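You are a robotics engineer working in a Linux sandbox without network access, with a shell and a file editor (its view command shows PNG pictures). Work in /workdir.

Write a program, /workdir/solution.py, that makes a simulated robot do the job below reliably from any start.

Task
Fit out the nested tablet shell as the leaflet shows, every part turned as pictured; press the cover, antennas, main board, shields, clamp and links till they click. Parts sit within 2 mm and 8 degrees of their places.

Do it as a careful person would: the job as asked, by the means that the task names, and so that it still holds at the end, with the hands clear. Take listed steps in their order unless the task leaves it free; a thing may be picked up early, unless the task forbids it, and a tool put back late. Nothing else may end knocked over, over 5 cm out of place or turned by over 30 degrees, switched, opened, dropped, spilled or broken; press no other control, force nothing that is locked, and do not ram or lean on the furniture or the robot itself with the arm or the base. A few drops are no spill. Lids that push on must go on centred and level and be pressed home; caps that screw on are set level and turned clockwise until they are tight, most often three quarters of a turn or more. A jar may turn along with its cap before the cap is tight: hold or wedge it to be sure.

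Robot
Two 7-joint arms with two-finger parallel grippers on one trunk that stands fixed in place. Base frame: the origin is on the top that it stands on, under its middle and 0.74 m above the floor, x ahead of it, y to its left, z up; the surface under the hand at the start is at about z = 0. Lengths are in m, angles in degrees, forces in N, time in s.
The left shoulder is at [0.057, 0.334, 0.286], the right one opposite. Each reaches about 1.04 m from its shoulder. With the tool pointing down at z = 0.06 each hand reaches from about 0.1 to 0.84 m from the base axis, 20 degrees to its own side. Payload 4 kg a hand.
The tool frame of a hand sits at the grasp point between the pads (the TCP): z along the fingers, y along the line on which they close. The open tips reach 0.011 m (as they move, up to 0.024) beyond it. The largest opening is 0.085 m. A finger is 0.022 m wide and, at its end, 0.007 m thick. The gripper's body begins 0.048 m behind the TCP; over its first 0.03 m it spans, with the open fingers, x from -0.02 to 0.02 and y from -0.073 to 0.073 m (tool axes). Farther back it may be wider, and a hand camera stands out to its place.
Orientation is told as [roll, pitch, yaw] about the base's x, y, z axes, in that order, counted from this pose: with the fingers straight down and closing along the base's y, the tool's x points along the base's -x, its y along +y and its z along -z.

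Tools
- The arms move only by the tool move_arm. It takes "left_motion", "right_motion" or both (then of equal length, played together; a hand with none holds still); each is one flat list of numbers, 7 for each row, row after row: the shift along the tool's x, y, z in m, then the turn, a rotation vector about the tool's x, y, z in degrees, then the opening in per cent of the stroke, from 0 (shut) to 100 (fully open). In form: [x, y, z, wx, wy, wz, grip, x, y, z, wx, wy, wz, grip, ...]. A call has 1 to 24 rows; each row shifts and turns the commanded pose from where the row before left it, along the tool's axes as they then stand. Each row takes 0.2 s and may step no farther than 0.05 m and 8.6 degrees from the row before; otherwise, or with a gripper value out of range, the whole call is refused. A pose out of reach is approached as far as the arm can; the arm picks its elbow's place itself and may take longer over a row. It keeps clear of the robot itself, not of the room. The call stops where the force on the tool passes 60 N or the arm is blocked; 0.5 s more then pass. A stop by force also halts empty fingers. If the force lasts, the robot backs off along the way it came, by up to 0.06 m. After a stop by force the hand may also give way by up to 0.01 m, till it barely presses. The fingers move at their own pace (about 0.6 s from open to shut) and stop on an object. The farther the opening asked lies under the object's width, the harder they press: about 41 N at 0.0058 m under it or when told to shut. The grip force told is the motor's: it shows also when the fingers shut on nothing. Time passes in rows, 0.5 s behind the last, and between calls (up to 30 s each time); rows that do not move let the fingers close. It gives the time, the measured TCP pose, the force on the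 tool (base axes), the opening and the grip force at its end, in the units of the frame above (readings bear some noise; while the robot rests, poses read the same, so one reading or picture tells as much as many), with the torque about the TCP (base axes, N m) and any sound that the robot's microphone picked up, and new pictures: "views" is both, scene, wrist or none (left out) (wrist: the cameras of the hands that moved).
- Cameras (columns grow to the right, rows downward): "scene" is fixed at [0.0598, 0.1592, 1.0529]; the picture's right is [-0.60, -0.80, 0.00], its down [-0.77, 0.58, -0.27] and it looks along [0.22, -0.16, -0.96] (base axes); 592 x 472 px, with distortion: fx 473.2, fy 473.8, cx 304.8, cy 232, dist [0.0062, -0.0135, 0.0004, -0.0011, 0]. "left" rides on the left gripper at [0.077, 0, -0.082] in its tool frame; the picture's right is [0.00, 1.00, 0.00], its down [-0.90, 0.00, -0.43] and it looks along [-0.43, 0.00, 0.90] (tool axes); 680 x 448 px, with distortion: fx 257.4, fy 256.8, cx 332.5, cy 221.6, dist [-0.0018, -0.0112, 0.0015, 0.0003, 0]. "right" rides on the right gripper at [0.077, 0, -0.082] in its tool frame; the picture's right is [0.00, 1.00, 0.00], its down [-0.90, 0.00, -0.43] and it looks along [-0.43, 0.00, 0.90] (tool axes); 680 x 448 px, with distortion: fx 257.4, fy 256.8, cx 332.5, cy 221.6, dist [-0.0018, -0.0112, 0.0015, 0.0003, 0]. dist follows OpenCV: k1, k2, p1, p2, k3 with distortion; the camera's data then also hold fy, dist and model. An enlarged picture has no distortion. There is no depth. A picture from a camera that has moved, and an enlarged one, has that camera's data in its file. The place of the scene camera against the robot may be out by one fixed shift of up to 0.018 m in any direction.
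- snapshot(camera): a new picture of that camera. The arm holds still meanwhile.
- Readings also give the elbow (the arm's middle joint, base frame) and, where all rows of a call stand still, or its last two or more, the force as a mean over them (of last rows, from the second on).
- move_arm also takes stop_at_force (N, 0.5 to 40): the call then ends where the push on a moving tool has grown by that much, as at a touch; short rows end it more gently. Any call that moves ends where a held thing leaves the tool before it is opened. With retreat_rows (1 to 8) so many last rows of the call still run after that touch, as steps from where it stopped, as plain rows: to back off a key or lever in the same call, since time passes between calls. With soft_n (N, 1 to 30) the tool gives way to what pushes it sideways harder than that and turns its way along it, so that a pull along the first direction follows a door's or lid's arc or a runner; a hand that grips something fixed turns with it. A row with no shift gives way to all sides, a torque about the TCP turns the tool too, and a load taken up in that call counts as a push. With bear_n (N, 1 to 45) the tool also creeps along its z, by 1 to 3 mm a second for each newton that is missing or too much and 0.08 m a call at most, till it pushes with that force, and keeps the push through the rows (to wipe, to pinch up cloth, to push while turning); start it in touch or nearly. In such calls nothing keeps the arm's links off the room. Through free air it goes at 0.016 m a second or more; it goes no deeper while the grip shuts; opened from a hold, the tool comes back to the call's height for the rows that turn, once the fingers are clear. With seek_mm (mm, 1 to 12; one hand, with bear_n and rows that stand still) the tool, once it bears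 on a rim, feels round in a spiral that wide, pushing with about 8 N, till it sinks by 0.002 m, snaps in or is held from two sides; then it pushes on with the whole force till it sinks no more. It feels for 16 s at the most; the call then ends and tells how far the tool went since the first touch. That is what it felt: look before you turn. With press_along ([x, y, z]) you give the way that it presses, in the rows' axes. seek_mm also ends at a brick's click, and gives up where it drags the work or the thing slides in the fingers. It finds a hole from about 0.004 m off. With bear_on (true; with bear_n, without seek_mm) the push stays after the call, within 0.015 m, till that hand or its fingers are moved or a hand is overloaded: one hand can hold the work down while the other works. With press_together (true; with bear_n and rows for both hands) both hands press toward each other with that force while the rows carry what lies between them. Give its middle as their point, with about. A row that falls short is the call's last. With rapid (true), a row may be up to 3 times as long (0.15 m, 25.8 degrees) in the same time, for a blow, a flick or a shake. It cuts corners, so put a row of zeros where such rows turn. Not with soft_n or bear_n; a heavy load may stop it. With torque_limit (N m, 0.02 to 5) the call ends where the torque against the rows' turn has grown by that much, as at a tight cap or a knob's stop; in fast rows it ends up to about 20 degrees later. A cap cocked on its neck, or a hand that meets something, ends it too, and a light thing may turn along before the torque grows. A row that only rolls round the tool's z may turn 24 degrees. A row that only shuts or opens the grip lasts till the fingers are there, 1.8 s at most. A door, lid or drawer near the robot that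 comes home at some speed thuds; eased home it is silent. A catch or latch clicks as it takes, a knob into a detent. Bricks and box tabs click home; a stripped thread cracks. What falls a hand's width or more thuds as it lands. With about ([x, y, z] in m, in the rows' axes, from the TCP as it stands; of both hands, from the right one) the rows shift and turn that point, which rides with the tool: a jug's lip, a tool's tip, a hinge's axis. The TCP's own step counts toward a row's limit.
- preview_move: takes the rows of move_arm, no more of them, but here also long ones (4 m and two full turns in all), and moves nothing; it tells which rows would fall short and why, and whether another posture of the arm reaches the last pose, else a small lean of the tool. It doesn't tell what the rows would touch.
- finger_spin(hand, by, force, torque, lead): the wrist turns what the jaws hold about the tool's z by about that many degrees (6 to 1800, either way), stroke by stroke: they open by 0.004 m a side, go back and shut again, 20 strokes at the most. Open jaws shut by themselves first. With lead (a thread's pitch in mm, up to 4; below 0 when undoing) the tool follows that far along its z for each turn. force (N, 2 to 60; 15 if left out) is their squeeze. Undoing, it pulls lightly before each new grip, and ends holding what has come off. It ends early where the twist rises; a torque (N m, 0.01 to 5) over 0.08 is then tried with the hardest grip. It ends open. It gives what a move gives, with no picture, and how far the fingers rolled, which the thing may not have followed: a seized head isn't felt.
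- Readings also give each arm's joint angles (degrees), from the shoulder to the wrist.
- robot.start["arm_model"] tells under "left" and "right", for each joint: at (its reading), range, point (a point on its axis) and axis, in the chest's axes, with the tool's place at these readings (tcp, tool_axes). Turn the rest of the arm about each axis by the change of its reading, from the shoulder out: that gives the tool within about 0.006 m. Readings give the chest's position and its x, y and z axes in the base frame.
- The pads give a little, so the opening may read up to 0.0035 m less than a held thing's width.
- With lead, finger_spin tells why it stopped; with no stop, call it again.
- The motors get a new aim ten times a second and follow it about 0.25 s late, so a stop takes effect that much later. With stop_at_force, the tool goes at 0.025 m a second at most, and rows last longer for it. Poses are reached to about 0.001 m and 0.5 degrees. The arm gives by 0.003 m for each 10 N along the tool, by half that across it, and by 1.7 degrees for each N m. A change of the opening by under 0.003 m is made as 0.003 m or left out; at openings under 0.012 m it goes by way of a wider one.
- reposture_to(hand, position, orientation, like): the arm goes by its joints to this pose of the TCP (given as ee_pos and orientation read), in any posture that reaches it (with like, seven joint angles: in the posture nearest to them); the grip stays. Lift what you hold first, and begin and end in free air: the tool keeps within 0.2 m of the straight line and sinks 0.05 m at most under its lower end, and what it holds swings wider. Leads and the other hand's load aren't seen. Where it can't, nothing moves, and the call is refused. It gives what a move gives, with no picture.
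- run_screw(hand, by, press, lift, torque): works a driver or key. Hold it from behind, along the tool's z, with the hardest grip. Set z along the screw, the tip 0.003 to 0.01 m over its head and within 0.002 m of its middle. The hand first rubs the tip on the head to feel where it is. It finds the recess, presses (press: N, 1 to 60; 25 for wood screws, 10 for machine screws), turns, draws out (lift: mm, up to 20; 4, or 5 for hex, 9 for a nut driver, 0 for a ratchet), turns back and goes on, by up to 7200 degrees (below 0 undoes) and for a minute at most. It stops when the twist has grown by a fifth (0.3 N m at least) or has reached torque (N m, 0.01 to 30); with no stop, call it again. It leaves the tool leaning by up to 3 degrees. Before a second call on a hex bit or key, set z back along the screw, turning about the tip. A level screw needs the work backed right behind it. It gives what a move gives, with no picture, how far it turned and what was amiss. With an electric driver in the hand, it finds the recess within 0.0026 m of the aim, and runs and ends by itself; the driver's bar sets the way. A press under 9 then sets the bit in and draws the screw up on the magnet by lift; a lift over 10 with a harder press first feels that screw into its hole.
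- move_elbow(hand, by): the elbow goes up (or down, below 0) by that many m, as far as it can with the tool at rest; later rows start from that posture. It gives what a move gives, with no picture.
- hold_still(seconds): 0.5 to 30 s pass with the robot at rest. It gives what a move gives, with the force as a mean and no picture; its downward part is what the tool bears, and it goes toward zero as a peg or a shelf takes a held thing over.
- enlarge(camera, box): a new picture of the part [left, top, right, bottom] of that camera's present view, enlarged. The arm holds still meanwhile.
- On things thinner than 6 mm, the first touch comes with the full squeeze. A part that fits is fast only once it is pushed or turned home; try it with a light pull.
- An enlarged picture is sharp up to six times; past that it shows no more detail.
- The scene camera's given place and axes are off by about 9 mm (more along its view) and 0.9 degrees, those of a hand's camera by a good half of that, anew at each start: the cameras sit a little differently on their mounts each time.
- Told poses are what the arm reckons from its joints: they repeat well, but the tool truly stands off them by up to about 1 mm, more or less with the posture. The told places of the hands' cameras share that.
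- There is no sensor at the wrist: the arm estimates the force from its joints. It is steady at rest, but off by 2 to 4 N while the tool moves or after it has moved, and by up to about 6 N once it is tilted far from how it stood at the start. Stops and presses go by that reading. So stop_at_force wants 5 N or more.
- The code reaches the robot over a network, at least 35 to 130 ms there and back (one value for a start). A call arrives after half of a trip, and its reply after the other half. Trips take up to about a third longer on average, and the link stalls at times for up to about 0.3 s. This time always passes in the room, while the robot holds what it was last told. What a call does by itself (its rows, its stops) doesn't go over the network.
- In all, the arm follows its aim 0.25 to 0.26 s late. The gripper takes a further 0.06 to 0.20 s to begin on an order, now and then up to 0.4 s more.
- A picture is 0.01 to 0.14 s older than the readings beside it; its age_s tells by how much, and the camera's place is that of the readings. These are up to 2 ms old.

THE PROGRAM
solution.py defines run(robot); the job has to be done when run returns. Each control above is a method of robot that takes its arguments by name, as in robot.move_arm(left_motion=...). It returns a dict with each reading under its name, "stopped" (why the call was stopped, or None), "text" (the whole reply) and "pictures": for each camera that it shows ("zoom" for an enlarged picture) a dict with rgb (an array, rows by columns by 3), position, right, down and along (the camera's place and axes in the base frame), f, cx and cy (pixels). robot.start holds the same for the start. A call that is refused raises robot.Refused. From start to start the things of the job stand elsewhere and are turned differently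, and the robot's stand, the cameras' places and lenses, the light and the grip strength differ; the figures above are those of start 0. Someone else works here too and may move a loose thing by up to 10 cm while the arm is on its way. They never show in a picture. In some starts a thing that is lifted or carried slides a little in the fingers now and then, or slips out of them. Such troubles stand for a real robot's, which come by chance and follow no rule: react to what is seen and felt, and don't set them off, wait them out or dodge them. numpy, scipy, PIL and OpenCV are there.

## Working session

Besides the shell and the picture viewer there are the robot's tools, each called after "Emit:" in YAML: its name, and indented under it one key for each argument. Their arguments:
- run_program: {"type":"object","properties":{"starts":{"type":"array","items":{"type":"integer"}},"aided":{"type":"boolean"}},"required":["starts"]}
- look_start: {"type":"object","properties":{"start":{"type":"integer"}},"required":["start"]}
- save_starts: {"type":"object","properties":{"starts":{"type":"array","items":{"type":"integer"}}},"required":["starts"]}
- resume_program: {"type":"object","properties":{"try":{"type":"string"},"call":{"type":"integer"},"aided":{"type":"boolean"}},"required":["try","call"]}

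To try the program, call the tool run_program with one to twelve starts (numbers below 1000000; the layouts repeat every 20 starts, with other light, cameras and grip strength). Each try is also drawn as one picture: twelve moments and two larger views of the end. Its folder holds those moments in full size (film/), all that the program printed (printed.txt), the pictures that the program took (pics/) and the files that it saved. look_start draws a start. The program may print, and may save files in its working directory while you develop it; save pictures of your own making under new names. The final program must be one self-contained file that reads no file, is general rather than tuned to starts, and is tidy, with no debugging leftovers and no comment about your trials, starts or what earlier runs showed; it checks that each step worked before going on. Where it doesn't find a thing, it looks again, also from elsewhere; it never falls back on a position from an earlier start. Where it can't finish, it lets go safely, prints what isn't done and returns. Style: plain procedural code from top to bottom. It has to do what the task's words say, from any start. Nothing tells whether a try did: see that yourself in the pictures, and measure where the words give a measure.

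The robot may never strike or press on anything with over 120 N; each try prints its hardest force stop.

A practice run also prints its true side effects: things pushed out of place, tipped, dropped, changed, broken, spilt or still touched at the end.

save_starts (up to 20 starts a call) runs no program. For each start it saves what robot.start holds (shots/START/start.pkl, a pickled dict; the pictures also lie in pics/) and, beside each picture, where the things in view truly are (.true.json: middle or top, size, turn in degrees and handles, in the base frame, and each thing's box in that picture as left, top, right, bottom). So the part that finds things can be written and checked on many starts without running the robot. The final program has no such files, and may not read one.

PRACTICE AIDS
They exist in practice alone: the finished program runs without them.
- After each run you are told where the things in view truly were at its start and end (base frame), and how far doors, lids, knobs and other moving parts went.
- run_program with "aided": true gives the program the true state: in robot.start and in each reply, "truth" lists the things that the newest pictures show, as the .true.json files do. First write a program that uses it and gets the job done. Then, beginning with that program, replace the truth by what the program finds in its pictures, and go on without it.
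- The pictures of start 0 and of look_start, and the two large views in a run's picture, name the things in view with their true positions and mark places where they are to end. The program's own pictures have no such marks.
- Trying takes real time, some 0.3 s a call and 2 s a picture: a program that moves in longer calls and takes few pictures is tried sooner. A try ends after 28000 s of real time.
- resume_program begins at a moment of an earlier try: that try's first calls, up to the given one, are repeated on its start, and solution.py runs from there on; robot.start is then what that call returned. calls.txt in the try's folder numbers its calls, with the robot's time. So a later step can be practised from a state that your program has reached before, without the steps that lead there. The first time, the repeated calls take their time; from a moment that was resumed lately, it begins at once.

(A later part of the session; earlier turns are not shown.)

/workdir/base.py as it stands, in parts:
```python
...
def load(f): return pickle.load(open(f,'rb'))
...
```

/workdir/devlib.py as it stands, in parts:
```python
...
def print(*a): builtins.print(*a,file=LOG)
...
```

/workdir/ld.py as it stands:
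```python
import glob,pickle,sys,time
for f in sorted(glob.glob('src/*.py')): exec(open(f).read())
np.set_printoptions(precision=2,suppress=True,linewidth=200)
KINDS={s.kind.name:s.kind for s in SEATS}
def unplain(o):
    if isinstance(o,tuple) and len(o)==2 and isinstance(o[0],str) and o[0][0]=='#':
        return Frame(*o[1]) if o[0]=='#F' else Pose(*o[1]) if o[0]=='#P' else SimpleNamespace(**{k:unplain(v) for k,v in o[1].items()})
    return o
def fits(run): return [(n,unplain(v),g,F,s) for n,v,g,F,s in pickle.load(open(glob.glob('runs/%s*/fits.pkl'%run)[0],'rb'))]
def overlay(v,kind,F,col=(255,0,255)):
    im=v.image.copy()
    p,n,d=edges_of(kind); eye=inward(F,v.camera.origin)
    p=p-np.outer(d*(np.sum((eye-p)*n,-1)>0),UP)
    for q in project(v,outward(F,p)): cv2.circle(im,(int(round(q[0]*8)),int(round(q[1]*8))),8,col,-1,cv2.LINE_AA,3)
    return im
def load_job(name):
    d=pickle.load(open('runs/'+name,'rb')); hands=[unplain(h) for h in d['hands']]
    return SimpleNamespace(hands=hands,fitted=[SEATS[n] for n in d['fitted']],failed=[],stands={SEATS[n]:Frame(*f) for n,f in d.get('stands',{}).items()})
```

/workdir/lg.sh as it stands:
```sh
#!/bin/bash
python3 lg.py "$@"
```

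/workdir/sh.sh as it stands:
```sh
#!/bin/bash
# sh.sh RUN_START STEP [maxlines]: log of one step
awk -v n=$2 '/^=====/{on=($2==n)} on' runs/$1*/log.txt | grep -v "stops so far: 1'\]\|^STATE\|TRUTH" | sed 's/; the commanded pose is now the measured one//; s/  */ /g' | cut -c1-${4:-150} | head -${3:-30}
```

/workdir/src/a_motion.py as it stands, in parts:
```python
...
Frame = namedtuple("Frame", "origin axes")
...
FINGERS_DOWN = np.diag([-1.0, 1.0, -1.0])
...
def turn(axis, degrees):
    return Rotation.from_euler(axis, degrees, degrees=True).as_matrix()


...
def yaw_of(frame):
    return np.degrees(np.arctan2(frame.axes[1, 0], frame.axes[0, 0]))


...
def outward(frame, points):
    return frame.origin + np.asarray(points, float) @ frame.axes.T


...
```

View /workdir/v/leafs.png

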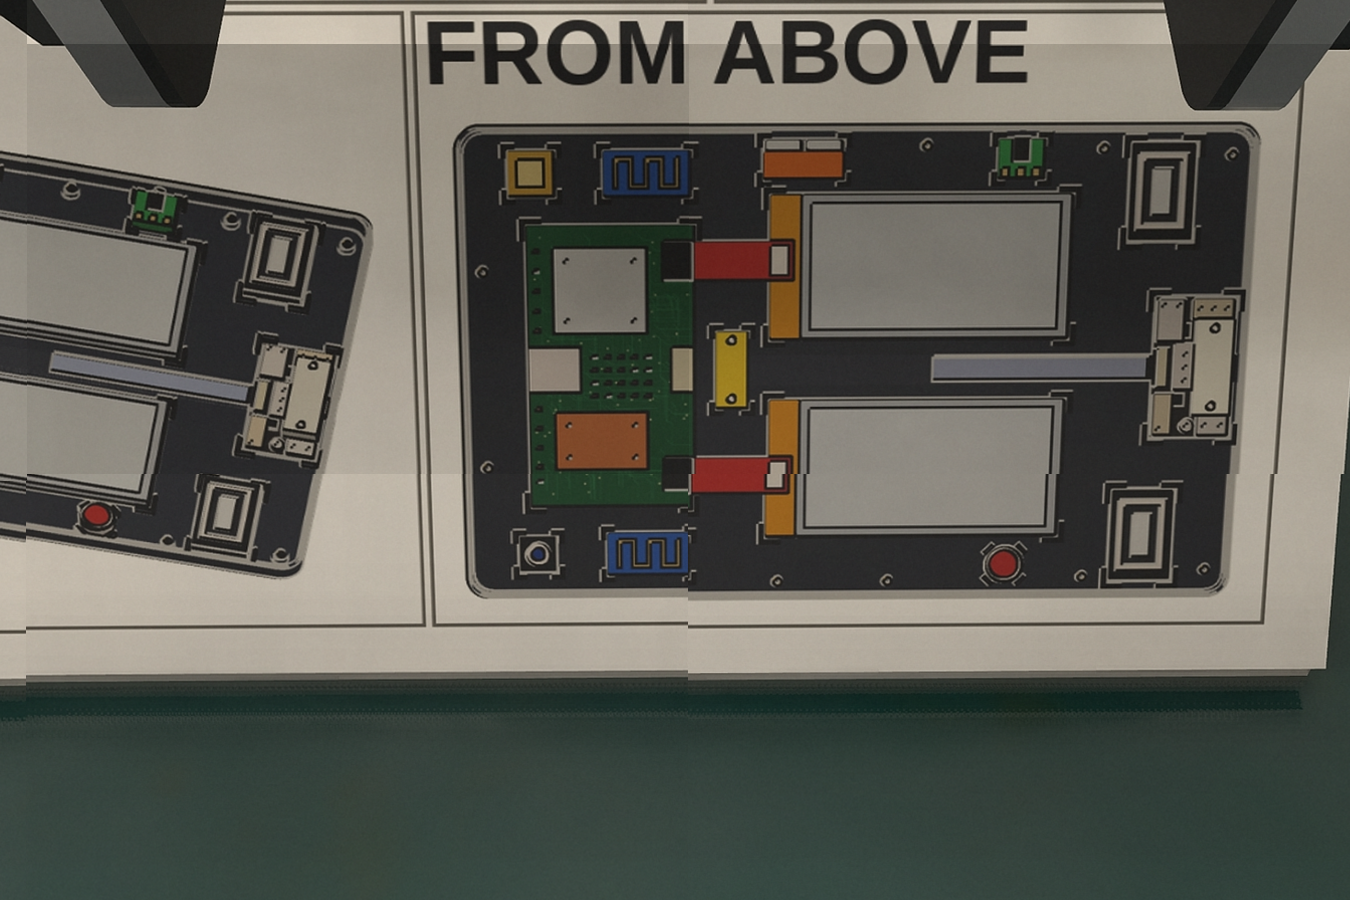

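```bash
cd /workdir && ./lg.sh 031; ls runs | tail -15; ls runs/031_start40 | head -20; df -h . | tail -1
```

```text
## 031_start21 cannot 36 elbow 5 
   0: r <NOT HOME> <nohand>*12 <GAVE UP could not be fitted>
   1:l 2:l 3:l 4:l 5:l 
   6: <nohand>*14 <GAVE UP could not be fitted>
   7:l-25 8:r 9:r10 10:r 11:l 12:l 13:l 
   14: <notthere> l10 ok
   15:l 16:l 17:l5 
   18: l ok <END real 3006s>
  
## 031_start40 cannot 2 elbow 5 0:r 1:l 2:l 3:l 4:l 5:l 6:l15 7:r 8:r 9:l 10:r 11:l 12:l 13:l 
   14: <notthere> r-15 ok
   15:r 16:r 17:l 
   18: l ok <END real 2146s>
  
## 031_start42 cannot 4 elbow 5 0:r 1:l 2:l 3:l5 4:l 5:l 6:r15 7:l 8:r 9:l 10:l 11:l10 
   12: <nohand>*14 <GAVE UP could not be fitted>
   13:l 
   14: <notthere>*2 l ok
   15:l 16:r 17:l 
   18: l ok <END real 2431s>
  
## 031_start43 cannot 1 elbow 7 0:r25 1:r25 2:r-5 3:r-20 
   4: r-15 <SLID 18 [-0. -1.75] sup0 0.48 sup 0.74 gap 12.0> ok
   5: r5 <REST [19. 31. 0.] -45> r ok
   6: <nohand> r ok
   7:r 8:r 9:r 10:l 11:l 12:l 13:l 14:r 15:r 
   16: r <REST [19. 31. 4.] 0> l ok
   17:l 
   18: l-5 ok <END real 1909s>
  
## 031_start44 cannot 2 elbow 11 0:r 1:l 2:l 3:l 4:l 5:l 6:l 7:l-15 8:r10 9:l10 10:l-15 11:l 12:l 13:l10 14:l 15:l 16:r 17:l 
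   18: l5 <did not close on > [1080 l held thing left the tool] l5 <REST [-381.73 52.45 -1.5 ] -19> l5 ok <END real 1891s>
  
## 031_start45 cannot 14 elbow 2 0:r 1:l 2:l 3:l 4:l 5:l5 6:l 7:r5 8:r 9:r 10:r 11:l 
   12: <nohand>*3 <notthere> <nohand> <notthere> <nohand> <notthere> <nohand> <notthere> <nohand> <notthere> <nohand> <notthere> <GAVE UP could not be fitted>
   13:l 
   14: <notthere> l-15 ok
   15:l 
   16: l [1146 l held thing left the tool] <the left hand did not get through (stopped in row 4 (left ha> l ok
   17:l 
   18: l ok <END real 2437s>
  
## 031_start46 cannot 25 elbow 3 0:r 1:r15 2:l5 
   3: [236 l arm was blocked (arm near the robot] <the left hand did not get through (stopped in row 10 (left h> l ok
   4:l 5:l10 6:r5 7:l-10 
   8: <the right hand did not get through (something holds it back)>*14 <GAVE UP could not be fitted>
   9: <the right hand did not get through (something holds it back)>*14 <GAVE UP could not be fitted>
   10: <the right hand did not get through (something holds it back)>*14 <GAVE UP could not be fitted>
   11: <the right hand did not get through (something holds it back)>*14 <GAVE UP could not be fitted>
   12: <the right hand did not get through (something holds it back)>*14 <GAVE UP could not be fitted>
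   13: <the right hand did not get through (something holds it back)>*14 <GAVE UP could not be fitted>
   14: <the right hand did not get through (something holds it back)>*14 <GAVE UP could not be fitted>
   15: <the right hand did not get through (something holds it back)>*14 <GAVE UP could not be fitted>
   16: <the right hand did not get through (something holds it back)>*14 <GAVE UP could not be fitted>
   17: <the right hand did not get through (something holds it back)>*14 <GAVE UP could not be fitted>
   18: <the right hand did not get through (something holds it back)>*14 <GAVE UP could not be fitted> <The right hand stays where it is: the right hand did not get> <CRASH Traceback (most recent call last):> <File "solution.py", line 1544, in dev_run> <File "solution.py", line 1549, in overlook> <File "solution.py", line 1009, in overlook> <File "solution.py", line 317, in take_turn> <File "solution.py", line 299, in p
  
## 031_start47 cannot 0 elbow 9 0:r 1:l 2:l 3:r 4:l 
   5: l <the left hand did not get through (something holds it back)> [395 l force on the tool changed by as much as was] ok
   6:l10 7:l-10 8:r 9:l 10:l 11:l10 12:l 13:l 
   14: <notthere> l ok
   15:r 16:r 17:l 
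   18: l ok <END real 2151s>
  
## 031_start48 cannot 4 elbow 10 0:r-30 1:r-25 2:r 
   3: r-20 <SLID 14 [-0. -2.5] sup0 0.57 sup 0.69 gap 20.1> <OFFSEAT [ 0.03 -2.62 -0.36] -0.5 tilt 0.1> l5 ok
   4:r-15 5:r 6:r-5 7:r 8:r 9:r 10:l 11:l 
   12: l <NOT HOME> l <NOT HOME> l ok
   13:l 14:l 15:r 
   16: r-10 <REST [19. 31. 4.] 0> l ok
   17:l 
   18: l ok <END real 1995s>
  
## 031_start50 cannot 0 elbow 8 0:l 1:l 2:l 3:l 4:l 5:l 6:r10 7:l-10 
   8: l-10 <REST [19. 31. 0.] 0> l ok
   9:l 10:l-10 11:l 12:l 
   13: l5 [818 l held thing left the tool] <did not close on > l-5 <has slipped in the fingers> <nohand> l <did not close on > <nohand> l-5 <did not close on > l <did not close on > l5 [1004 l held thing left the tool] <did not close on > <nohand>*6 <GAVE UP could not be fitted>
   14: <notthere>*5 l5 <do not get down beside > <nohand> <notthere> <nohand>*2 l5 <did not close on > <nohand> <notthere> <nohand> <GAVE UP could not be fitted>
   15:l 16:l 17:l 
   18: <notthere> l <REST [-371.84 -15.3 -1.5 ] 5> l5 <did not close on > l-5 ok <END real 3032s>
  
030_start23
030_start24
030_start28
030_start30
030_start37
031_start21
031_start40
031_start42
031_start43
031_start44
031_start45
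031_start46
031_start47
031_start48
031_start50
calls.txt
end.jpg
film
film.png
j00.pkl
j01.pkl
j02.pkl
j03.pkl
j04.pkl
j05.pkl
j06.pkl
j07.pkl
j08.pkl
j09.pkl
j10.pkl
j11.pkl
j12.pkl
j13.pkl
j14.pkl
j15.pkl
/dev/vda        252G  6.1G   76G   8% /
```

View /workdir/runs/031_start40/film.png

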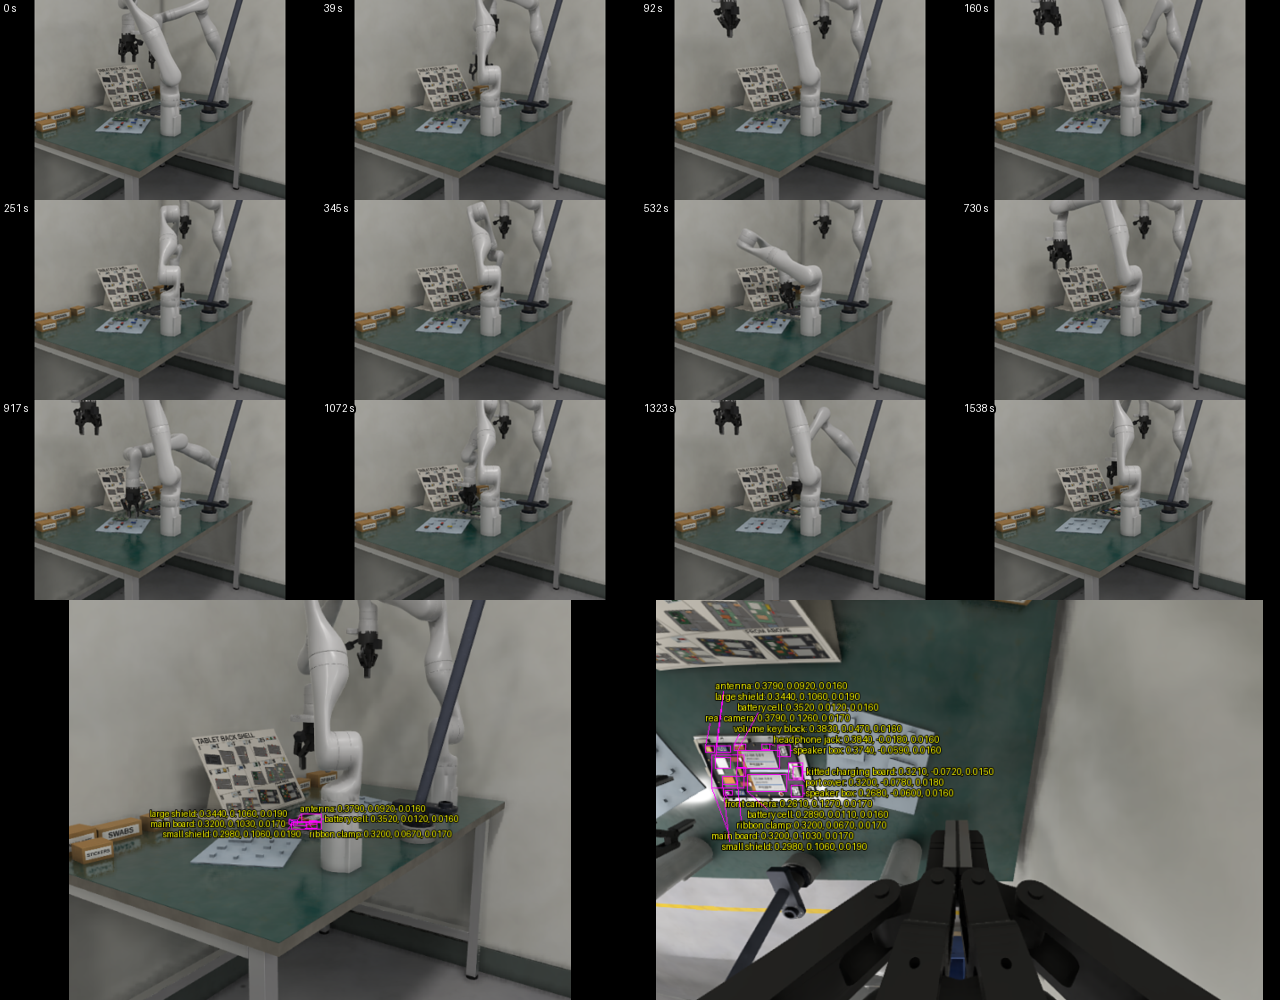

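```bash
cd /workdir && cat p2.py; cat s1.py; cat s3.py; ls exp; python3 - <<'E'
import pickle
d=pickle.load(open('v/layouts.pkl','rb')); print(type(d), len(d)); 
k=list(d)[0] if isinstance(d,dict) else 0
print(str(d[k])[:900])
E
```

```text
import pickle,numpy as np,glob,sys,time
for f in sorted(glob.glob('src/[a-d]*.py')): exec(open(f).read())
np.set_printoptions(precision=1,suppress=True,linewidth=200)
L=pickle.load(open('v/layouts.pkl','rb'))
names='chg cover spk1 spk2 motor jack keys frontcam rearcam ant1 ant2 main lsh ssh clamp cell1 cell2 link1 link2'.split()
for i in map(int,sys.argv[2:]):
    l=L[i]; o,A=l['shell']
    if i in (0,11,14,19): o=np.array([320,30,13.5])
    S=Frame(o,A)
    hands=[SimpleNamespace(name=n,shoulder=np.array([59,s*334.5,286]),shell=S,tip_error=0,parked=False,pose=Pose(None,180)) for n,s in (('L',1),('R',-1))]
    out=[]
    stands={seat:relative(S,level_frame(*l[k][0],13-seat.kind.skirt,l[k][1]+(180 if k=='chg' else 0))) for k,seat in zip(names,SEATS)}
    for n,(k,seat) in enumerate(zip(names,SEATS)):
        job=SimpleNamespace(hands=hands,fitted=SEATS[:n],stands=stands,failed=[])
        t=time.time(); o=plan(job,seat,stands[seat]); t=time.time()-t
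        if not o: out.append(k+':NONE'); continue
        c=o[0]; rest=not np.allclose(c.goal.origin,frame_of(seat).origin) or abs(yaw_of(c.goal))>1
        if sys.argv[1]=='v': print(k,'%.1f'%c.cost,c.hand.name,'rest' if rest else '',c.grip.yaw,c.grip.lean,c.grip.tips,'w',c.grip.width,'drop %.1f'%c.grip.drop,'%.1fs'%t)
        elif rest or c.grip.lean: out.append('%s:%s%d%s(%.1f)'%(k,c.hand.name,c.grip.lean,'*' if rest else '',c.cost))
    print(i,' '.join(out))
from ld import *
KN={'kitted charging board':CHARGING_BOARD,'vibration motor':MOTOR,'headphone jack':JACK,'volume key block':KEYS,'rear camera':REAR_CAMERA,'front camera':FRONT_CAMERA,'battery cell':CELL,'speaker box':SPEAKER,'port cover':COVER,'ribbon clamp':CLAMP,'main board':MAIN_BOARD,'large shield':LARGE_SHIELD,'small shield':SMALL_SHIELD,'antenna':ANTENNA,'battery link':LINK}
if __name__=='__main__':
  for d in sorted(glob.glob('runs/%s*'%sys.argv[1])):
    j=pickle.load(open(d+'/j00.pkl','rb')); h=unplain(j['hands'][0])
    T=[t for f in sorted(glob.glob(d+'/over0[01].pkl')) for t in pickle.load(open(f,'rb'))['truth']]
    o=[]
    for n,s in enumerate(SEATS):
        if n not in j['stands']: o.append('%d:NONE'%n); continue
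        F=compose(h.shell,Frame(*j['stands'][n]))
        e=min([np.linalg.norm(np.array(t['centre'][:2])*1000-F.origin[:2]) for t in T if KN.get(t['name']) is s.kind],default=-1)
        o.append('%d:%.0f'%(n,e)+('(%.0f,%.0f)'%tuple(j['stands'][n][0][:2]) if e>6 or e<0 else ''))
    print(d,' '.join(o))
from ld import *
from s1 import KN
import collections
R=collections.defaultdict(list)
for d in sorted(glob.glob('runs/031*')):
  for f in sorted(glob.glob(d+'/over0[01].pkl')):
    D=pickle.load(open(f,'rb'))
    for t in D['truth']:
        kind=KN.get(t['name'])
        if kind not in (CLAMP,ANTENNA,FRONT_CAMERA,LARGE_SHIELD,KEYS): continue
        c=np.array(t['centre'])*1000
        for h,v,m,hf in D['pics']:
            if np.abs(c-m)[:2].max()>hf: continue
            v=unplain(v); h=unplain(h)
            p=project(v,c)
            if not(10<p[0]<670 and 10<p[1]<440): R[kind.name].append('out'); continue
            sc,F=spot_parts(v,kind,np.array([c[0],c[1],13-kind.skirt]),12,MAT,1)[0]
            b=max([(lambda r:(r[1]-2*colour_miss(v,kind,r[0]),r[1],colour_miss(v,kind,r[0])))(fit_part(v,kind,g,2.0,7.0)) for g in either_way(kind,F)])
            R[kind.name].append('%.2f/%.2f/%.2f'%(sc,b[1],b[2]))
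for k,v in R.items(): print(k,' '.join(v))
bite.py
flat.py
port.py
<class 'dict'> 20
{'shell': (array([488.5,  42.6,  13.5]), array([[ 2.22044605e-16,  1.00000000e+00,  0.00000000e+00],
       [-1.00000000e+00,  2.22044605e-16, -0.00000000e+00],
       [-0.00000000e+00,  0.00000000e+00,  1.00000000e+00]])), 'rearcam': (array([266.01325521, 265.6223899 ]), -59.0), 'frontcam': (array([230.55107281, 341.82890943]), -73.0), 'clamp': (array([257.8667345 , 396.15067879]), -69.0), 'main': (array([394., 314.]), -63.0), 'lsh': (array([389.35392782, 395.80717581]), 25.0), 'ssh': (array([360.26458688, 457.30360045]), -68.0), 'ant1': (array([316.4824324 , 274.50282652]), -62.0), 'ant2': (array([288.78901191, 328.8542245 ]), 25.0), 'link1': (array([329.15157677, 372.98882949]), -61.0), 'link2': (array([299.59127086, 437.61226421]), -69.0), 'chg': (array([ 401., -368.]), 74.0), 'motor': (array([ 255., -193.]), -106.0), 'jack': (array([ 237., -254.]), 166.0), 'keys': (array([ 261., -34
```

```bash
cd /workdir && ./sh.sh 031_start46 8 14 200; awk '$2=="right"' runs/031_start46/joints.txt | awk '$1>470' | head -12; echo; awk '$1>=232 && $1<=238' runs/031_start46/joints.txt; python3 - <<'E'
import glob,numpy as np
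from ld import *
# distribution of cross-body bearing in the runs
for d in sorted(glob.glob('runs/031*')):
    j=pickle.load(open(d+'/j00.pkl','rb')); H={unplain(h).name:unplain(h) for h in j['hands']}
    mx=-999; mn=999; ey=-999
    for l in open(d+'/joints.txt'):
        w=l.split(); h=H[w[1]]; o=H['left' if w[1]=='right' else 'right']
        v=np.array(w[2:],float); T=Frame(v[:3]*1000,turn('xyz',v[3:6])@FINGERS_DOWN)
        wr=outward(T,[0,0,-309.5]); b=np.degrees(np.arctan2(*(wr-h.shoulder)[1::-1]))*-h.side
        mx=max(mx,b); mn=min(mn,np.hypot(*(wr-o.shoulder)[:2]),np.hypot(*(T.origin-o.shoulder)[:2]))
    print(d,H['left'].shoulder,H['left'].shell.origin,'%.0f'%yaw_of(H['left'].shell),'max cross bearing %.0f min dist %.0f'%(mx,mn))
E
```

```text
===== 8 rear camera
 elbow reposture_to left [3.8, 16.3, 38.9, 57.9, -10.7, 109.0, 30.4] -> [-20.4, 14.8, 0.7, 57.2, 0.0, 107.9, 21.1] t=598 
the right hand did not get through (something holds it back); trying again
 ## 543 preview_move t=0 ['(row 1: the arm would meet the other arm; short by 0.009 m and 16.0 de']
 CANNOT right J [75.3, 64.7, -14.5, 43.6, 14.0, 73.4, -95.1] -> ([156. 334. 176.] yaw 360 lean 0 d 705 az 82) .. ([156. 334. 176.] yaw 360 lean 0 d 705 az 82)
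 ## 544 preview_move t=0 ['(row 1: the arm would meet the other arm; short by 0.004 m and 8.0 deg']
 CANNOT right J [75.3, 64.7, -14.5, 43.6, 14.0, 73.4, -95.1] -> ([163. 319. 176.] yaw 405 lean 0 d 692 az 81) .. ([163. 319. 176.] yaw 405 lean 0 d 692 az 81)
the right hand did not get through (something holds it back); trying again
the right hand did not get through (something holds it back); trying again
the right hand did not get through (something holds it back); trying again
the right hand did not get through (something holds it back); trying again
the right hand did not get through (something holds it back); trying again
the right hand did not get through (something holds it back); trying again
the right hand did not get through (something holds it back); trying again
471 right 0.4005 0.0457 0.0767 0.0 -0.4 179.8 73.7 47.8 44.7 92.8 -39.1 56.4 -15.9 0.1549 -0.03 0.5652
477 right 0.3812 0.046 0.0655 -0.3 0.1 89.8 85.3 56.6 64.3 96.7 -56.0 64.6 -94.5 0.098 0.022 0.513
478 right 0.3802 0.0462 0.0548 0.0 0.0 90.1 84.8 57.3 63.2 97.1 -56.9 63.7 -93.6 0.101 0.0248 0.508
479 right 0.3816 0.0463 0.0471 0.1 -0.1 90.0 84.2 57.9 62.4 97.1 -57.6 63.0 -93.1 0.105 0.027 0.5052
480 right 0.3813 0.0455 0.0427 0.1 -0.1 89.5 84.0 58.3 62.1 97.4 -58.1 62.6 -93.2 0.1058 0.0281 0.502
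481 right 0.3815 0.0459 0.0653 0.1 -0.2 89.5 85.0 56.7 64.5 96.7 -56.4 65.2 -94.2 0.0999 0.023 0.5122
482 right 0.3811 0.0462 0.1104 0.1 -0.2 89.5 86.2 52.6 67.2 94.6 -51.8 69.2 -97.1 0.0919 0.007 0.537
483 right 0.4401 -0.473 0.4813 -0.1 0.1 179.6 15.0 19.1 59.9 58.5 -17.8 110.7 36.6 0.2001 -0.301 0.682
540 right 0.2248 0.1899 0.1406 0.3 0.3 172.3 62.3 42.2 -18.3 78.6 14.2 61.8 -90.7 0.195 -0.0841 0.599
541 right 0.178 0.3343 0.0663 0.7 0.3 170.8 75.5 65.0 -14.5 43.0 14.0 73.9 -95.0 0.161 0.0368 0.4651
542 right 0.1784 0.3338 0.0667 0.5 0.3 170.8 75.3 64.7 -14.5 43.6 14.0 73.4 -95.1 0.1618 0.0358 0.4671
546 right 0.2132 0.3344 0.1627 -0.1 -0.3 -14.8 92.7 71.3 82.9 33.6 -73.4 101.7 106.7 0.052 0.0712 0.415

232 left 0.3744 -0.0596 0.0659 0.0 0.0 -179.9 41.9 43.0 -14.5 93.3 13.9 45.6 -62.6 0.2759 0.1431 0.5948
236 left 0.1978 -0.3057 0.0789 -0.4 0.2 -110.9 68.5 61.3 -24.7 51.9 22.5 71.1 -157.9 0.2001 -0.0099 0.4899
237 left 0.2003 -0.305 0.0794 -0.4 0.2 -110.9 68.3 61.2 -24.7 52.1 22.6 70.9 -157.7 0.2011 -0.009 0.4909
runs/031_start21 [ 64.8 327.6 285.9] [269.32  80.73  13.5 ] -90 max cross bearing 80 min dist 120
runs/031_start40 [ 56.4 334.1 285.7] [319.92  30.14  13.5 ] -90 max cross bearing 78 min dist 142
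runs/031_start42 [ 62.3 334.8 285.7] [320.4   30.38  13.5 ] -89 max cross bearing 81 min dist 132
runs/031_start43 [ 64.3 333.2 285.7] [ 270.19 -220.19   13.5 ] -90 max cross bearing 92 min dist 153
runs/031_start44 [ 62.9 334.7 285.8] [269.96 130.27  13.5 ] -90 max cross bearing 80 min dist 116
runs/031_start45 [ 62.6 334.6 285.7] [319.82  30.25  13.5 ] -90 max cross bearing 81 min dist 129
runs/031_start46 [ 59.5 335.4 285.5] [320.35  30.1   13.5 ] -90 max cross bearing 81 min dist 108
runs/031_start47 [ 56.9 334.1 285.9] [320.27  30.07  13.5 ] -90 max cross bearing 77 min dist 158
runs/031_start48 [ 64.4 333.3 285.9] [ 270.03 -219.98   13.5 ] -90 max cross bearing 84 min dist 135
runs/031_start50 [ 58.7 335.2 285.7] [320.   229.32  13.5 ] -90 max cross bearing 87 min dist 203
```

```bash
cd /workdir && ./sh.sh 031_start44 18 12 170; ./sh.sh 031_start50 13 12 170; ./sh.sh 031_start50 18 60 170 | grep -B7 -A1 "did not close"; cat exp/bite.py
```

```text
===== 18 battery link
 exam#72 l sup 0.93/1 [-381.7 52.4] z 11.8 yaw -19 tilt 0.6 moved 0.5
 carry left grip 0 5 [-0.5 0. 0.83] drop 0.0 d 298
 conf#73 sup 0.94 [-0.34 0.19]
 nudged 1 [-0.52 -0.15 -0.74] F [-1.2 -2.6 -1.1]
 push [-0.32 -0.05 -0.54] F [-0.5 -1.5 0.3]
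 open 7.0 gap 0.8 sq 0.1 F [-1.3 -3. 13.9] t=1234.0
the fingers did not close on the battery link; trying again
 ## 1080 move_arm t=1235 ['stopped in row 1 (left hand): the held thing left the tool']
 over#2 left at -380 52 z 194
 exam#74 l sup 0.82/38 [-378.6 59.4] z 8.6 yaw -24 tilt 40.7 moved 3.8
 carry left grip 270 5 [-0. -6.5 -0.52] drop 0.0 d 444
===== 13 small shield
 exam#55 l sup 1.00/1 [-374.3 47.7] z 10.7 yaw -173 tilt 0.3 moved 0.5 | true [-0.4 0.3 -0.2] tilt 0
 carry left grip 0 5 [-0.5 0. 0.03] drop 1.7 d 398
 conf#56 sup 1.00 [-0.24 0.09]
 nudged 1 [0.6 0.38 0.39] F [ 0.3 0.6 -1.1]
 push [ 0.1 0.68 -0.51] F [ 0.5 1.5 -0.1]
 ## 818 move_arm t=893 ['stopped in row 1 (left hand): the held thing left the tool']
 open 13.0 gap 13.6 sq 0.8 F [-1.6 -0.7 -0.8] t=893.1
the fingers did not close on the small shield; trying again
 over#2 left at -372 47 z 186
 elbow reposture_to left [3.1, 15.8, 37.8, 58.4, -10.4, 108.8, 30.5] -> [-19.2, 14.8, 2.9, 57.1, -1.0, 108.2, 21.8] t=921 
 exam#57 l sup 0.66/30 [-376.2 47.1] z 3.4 yaw -172 tilt 3.1 moved 2.8 | true [-4.9 -1.5 9.1] tilt 69
 open 45.0 gap 45.2 sq 0.1 F [-0.6 2.4 0.9] t=2050.2
 exam#109 l sup 0.69/59 [-371. -16.4] z 16.7 yaw 5 tilt 37.2 moved 1.4
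 carry left grip 0 5 [-0.5 0. 0.83] drop 0.0 d 544
 conf#110 sup 0.46 [1.98 3. ]
 nudged 1 [-0.23 -0.02 -0.46] F [-3.6 2.4 2.5]
 push [ 0.5 -0.14 -0.32] F [-2. 2.9 0.5]
 open 7.0 gap 8.0 sq 1.3 F [-2. 3.1 0.8] t=2073.9
the fingers did not close on the battery link; trying again
 over#32 left at -377 -3 z 194
def touch_z(hand,pose):
    hand.opening=0.0
    travel(hand,raised(pose,8),60.)
    _mv(hand,raised(pose,-5),step=1.2)
    z=hand.tool.origin[2]-tip_reach(hand,0); f=hand.force[2]
    _mv(hand,raised(pose,20),step=6)
    return z,f
def run(robot):
    robot=Spy(robot)
    job=load_job(robot,'/workdir/runs/020_start15/j00.pkl')
    for n,tips in ((9,(3.5,3.0,2.6,2.2,1.8)),(0,(1.5,0.7,0.0,-0.5,-1)),(12,(1.5,1.0,0.5,0.1)),(11,(1.5,0.2,-0.5,-1.0,-1.5)),(15,(2.5,2,1.5,1.0))):
        seat=SEATS[n]; kind=seat.kind
        try:
            place=next(search(job,kind))
            hand,above,frame=look_at(job,seat,place)
            carry=choose_carry(job,[hand],seat,relative(hand.shell,frame))
            frame=compose(hand.shell,carry.start)
            grip=carry.grip._replace(lean=0,tips=np.zeros(3))
            p=gripping(hand,frame,grip._replace(width=0,tips=np.array([0,0,kind.size[2]])))
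            z,f=touch_z(hand,p); print(kind.name,'top over foot %.2f F %.1f'%(z-frame.origin[2],f))
            for t in tips:
                for method in 'AB':
                    g=grip._replace(tips=np.array([0,0,t]))
                    hand.opening=g.width+PLAY
                    pose=gripping(hand,frame,g)
                    _go(hand,raised(pose,10),step=6)
                    _go(hand,pose,step=3,across=0.5,upward=0.25)
                    z0=hand.tool.origin[2]-pose.position[2]; f0=hand.force[2]
                    if method=='A': r=_so(hand,g.width-5)
                    else:
                        _so(hand,g.width+1.2); r=_so(hand,g.width-2)
                    print('  tips %.1f (%+.2f) %s gap-w %.1f sq %.1f dF %.1f dz %.2f'%(t,z0,method,hand.gap-g.width,hand.squeeze,hand.force[2]-f0,hand.tool.origin[2]-pose.position[2]-z0))
                    _so(hand,g.width+PLAY)
            _go(hand,raised(pose,50))
        except Trouble as e: print('TROUBLE',e); let_go(hand)
```

```bash
cd /workdir && python3 - <<'E'
import glob,re,collections,numpy as np
R=collections.defaultdict(list)
for f in sorted(glob.glob('runs/031*/log.txt')):
    step=None; lean=None; push=None
    for l in open(f):
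        w=l.split()
        if l.startswith('====='): step=' '.join(w[2:])
        if l.startswith('  carry'): lean=w[4]; want=True
        if l.startswith('   push') : push=re.findall(r'-?\d+\.?\d*',l)[:3]
        if l.startswith('   open') and lean is not None and want:
            want=False; R[step].append('%s:%.1f/%.0f'%(lean,float(w[3])-float(w[1])-5,float(w[5])))
for k,v in R.items(): print(k,' '.join(v[:22]))
E
```

```text
charging board 0:0.1/18 0:0.1/35 0:0.0/16 25:0.0/21 0:0.0/24 0:0.0/20 0:0.1/24 0:-0.1/29 -30:0.0/26 0:0.0/24
port cover 0:0.0/19 0:0.0/30 0:0.0/18 25:0.0/25 0:0.0/24 0:-0.1/20 15:0.0/24 0:-0.1/34 -25:-0.1/31 0:0.0/25
speaker 0:0.1/19 0:0.1/19 0:0.1/30 0:0.1/30 0:0.0/19 5:0.0/19 -5:-0.1/25 -20:-0.1/25 0:0.0/24 0:0.0/24 0:0.0/19 0:0.0/20 5:0.1/24 0:0.1/24 0:0.0/34 0:0.0/30 0:0.1/26 -20:0.1/30 5:0.1/29 0:0.0/24 0:0.0/25
motor 0:-0.3/18 0:-0.3/34 0:-0.2/21 -15:0.0/22 0:0.0/26 0:-0.3/17 0:0.2/20 0:-0.5/33 -15:0.1/29 0:0.0/21
headphone jack 0:0.1/18 0:0.1/30 0:0.1/19 5:0.0/25 0:0.0/25 0:0.0/27 5:0.1/20 10:0.1/24 0:0.0/33 0:-0.1/29 0:0.0/25
front camera -25:0.0/19 0:0.0/30 0:-0.2/19 0:0.0/21 -15:0.0/27 5:0.1/19 -10:0.2/23 -10:0.0/31 0:0.1/27 -10:0.0/20
rear camera 0:0.1/17 0:0.1/32 0:0.1/20 0:0.0/25 10:0.0/27 0:0.1/18 0:0.0/33 0:-0.1/30 -10:0.0/25 0:0.0/25
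antenna 10:0.1/19 0:0.1/18 0:0.1/34 0:0.1/34 0:-0.1/17 0:-0.1/19 0:0.0/21 0:0.0/25 10:0.0/24 -15:0.0/24 0:0.0/20 0:0.0/18 0:0.0/29 0:0.0/33 0:0.0/27 0:0.0/30 0:0.0/25 -10:0.0/24
main board 0:0.1/18 0:0.1/34 10:0.0/20 0:0.1/25 0:0.0/24 0:-0.1/20 10:-0.1/30 0:0.0/27 0:0.0/25
large shield 0:0.1/18 0:0.1/31 0:0.0/25 0:0.0/25 0:0.0/31 0:0.0/27 0:0.0/27 0:0.0/27 0:0.0/25
small shield 0:0.0/19 0:0.0/36 0:0.1/20 0:-0.1/26 10:0.0/25 0:0.5/20 0:-0.1/30 0:0.0/27 5:-4.4/1 -5:-2.7/7 0:-4.1/4 -5:-4.1/4 0:-4.1/4 5:-3.6/5
ribbon clamp 10:0.0/19 -15:0.0/35 0:0.1/19 0:0.1/21 0:0.0/24 -15:0.0/19 0:-0.1/30 0:0.0/31 5:-4.4/0
battery cell 0:0.1/18 0:0.1/18 0:0.1/34 0:0.1/33 0:0.0/19 0:0.0/18 0:0.0/20 0:0.0/21 0:0.0/21 0:0.0/24 0:0.0/24 0:0.0/20 0:0.0/20 0:0.0/19 0:-0.1/30 0:-0.1/29 0:0.0/26 -10:0.0/27 0:0.0/26 0:0.0/25 0:0.0/24
battery link 5:0.0/17 0:0.0/19 0:0.0/31 0:0.0/31 0:-0.2/21 0:-0.2/20 0:0.0/20 -5:0.0/25 0:0.0/26 5:-11.2/0 5:-0.2/24 5:0.0/27 0:0.1/18 0:0.1/19 0:0.0/32 0:0.0/33 0:0.1/30 0:0.1/30 0:0.0/26 0:-0.2/25 5:-4.0/1 -5:0.0/20
volume keys 15:0.0/31 15:0.1/17 0:0.1/21 0:0.0/24 0:0.0/18 5:-0.1/24 10:-0.1/30 -5:0.0/29 10:-0.1/25
```

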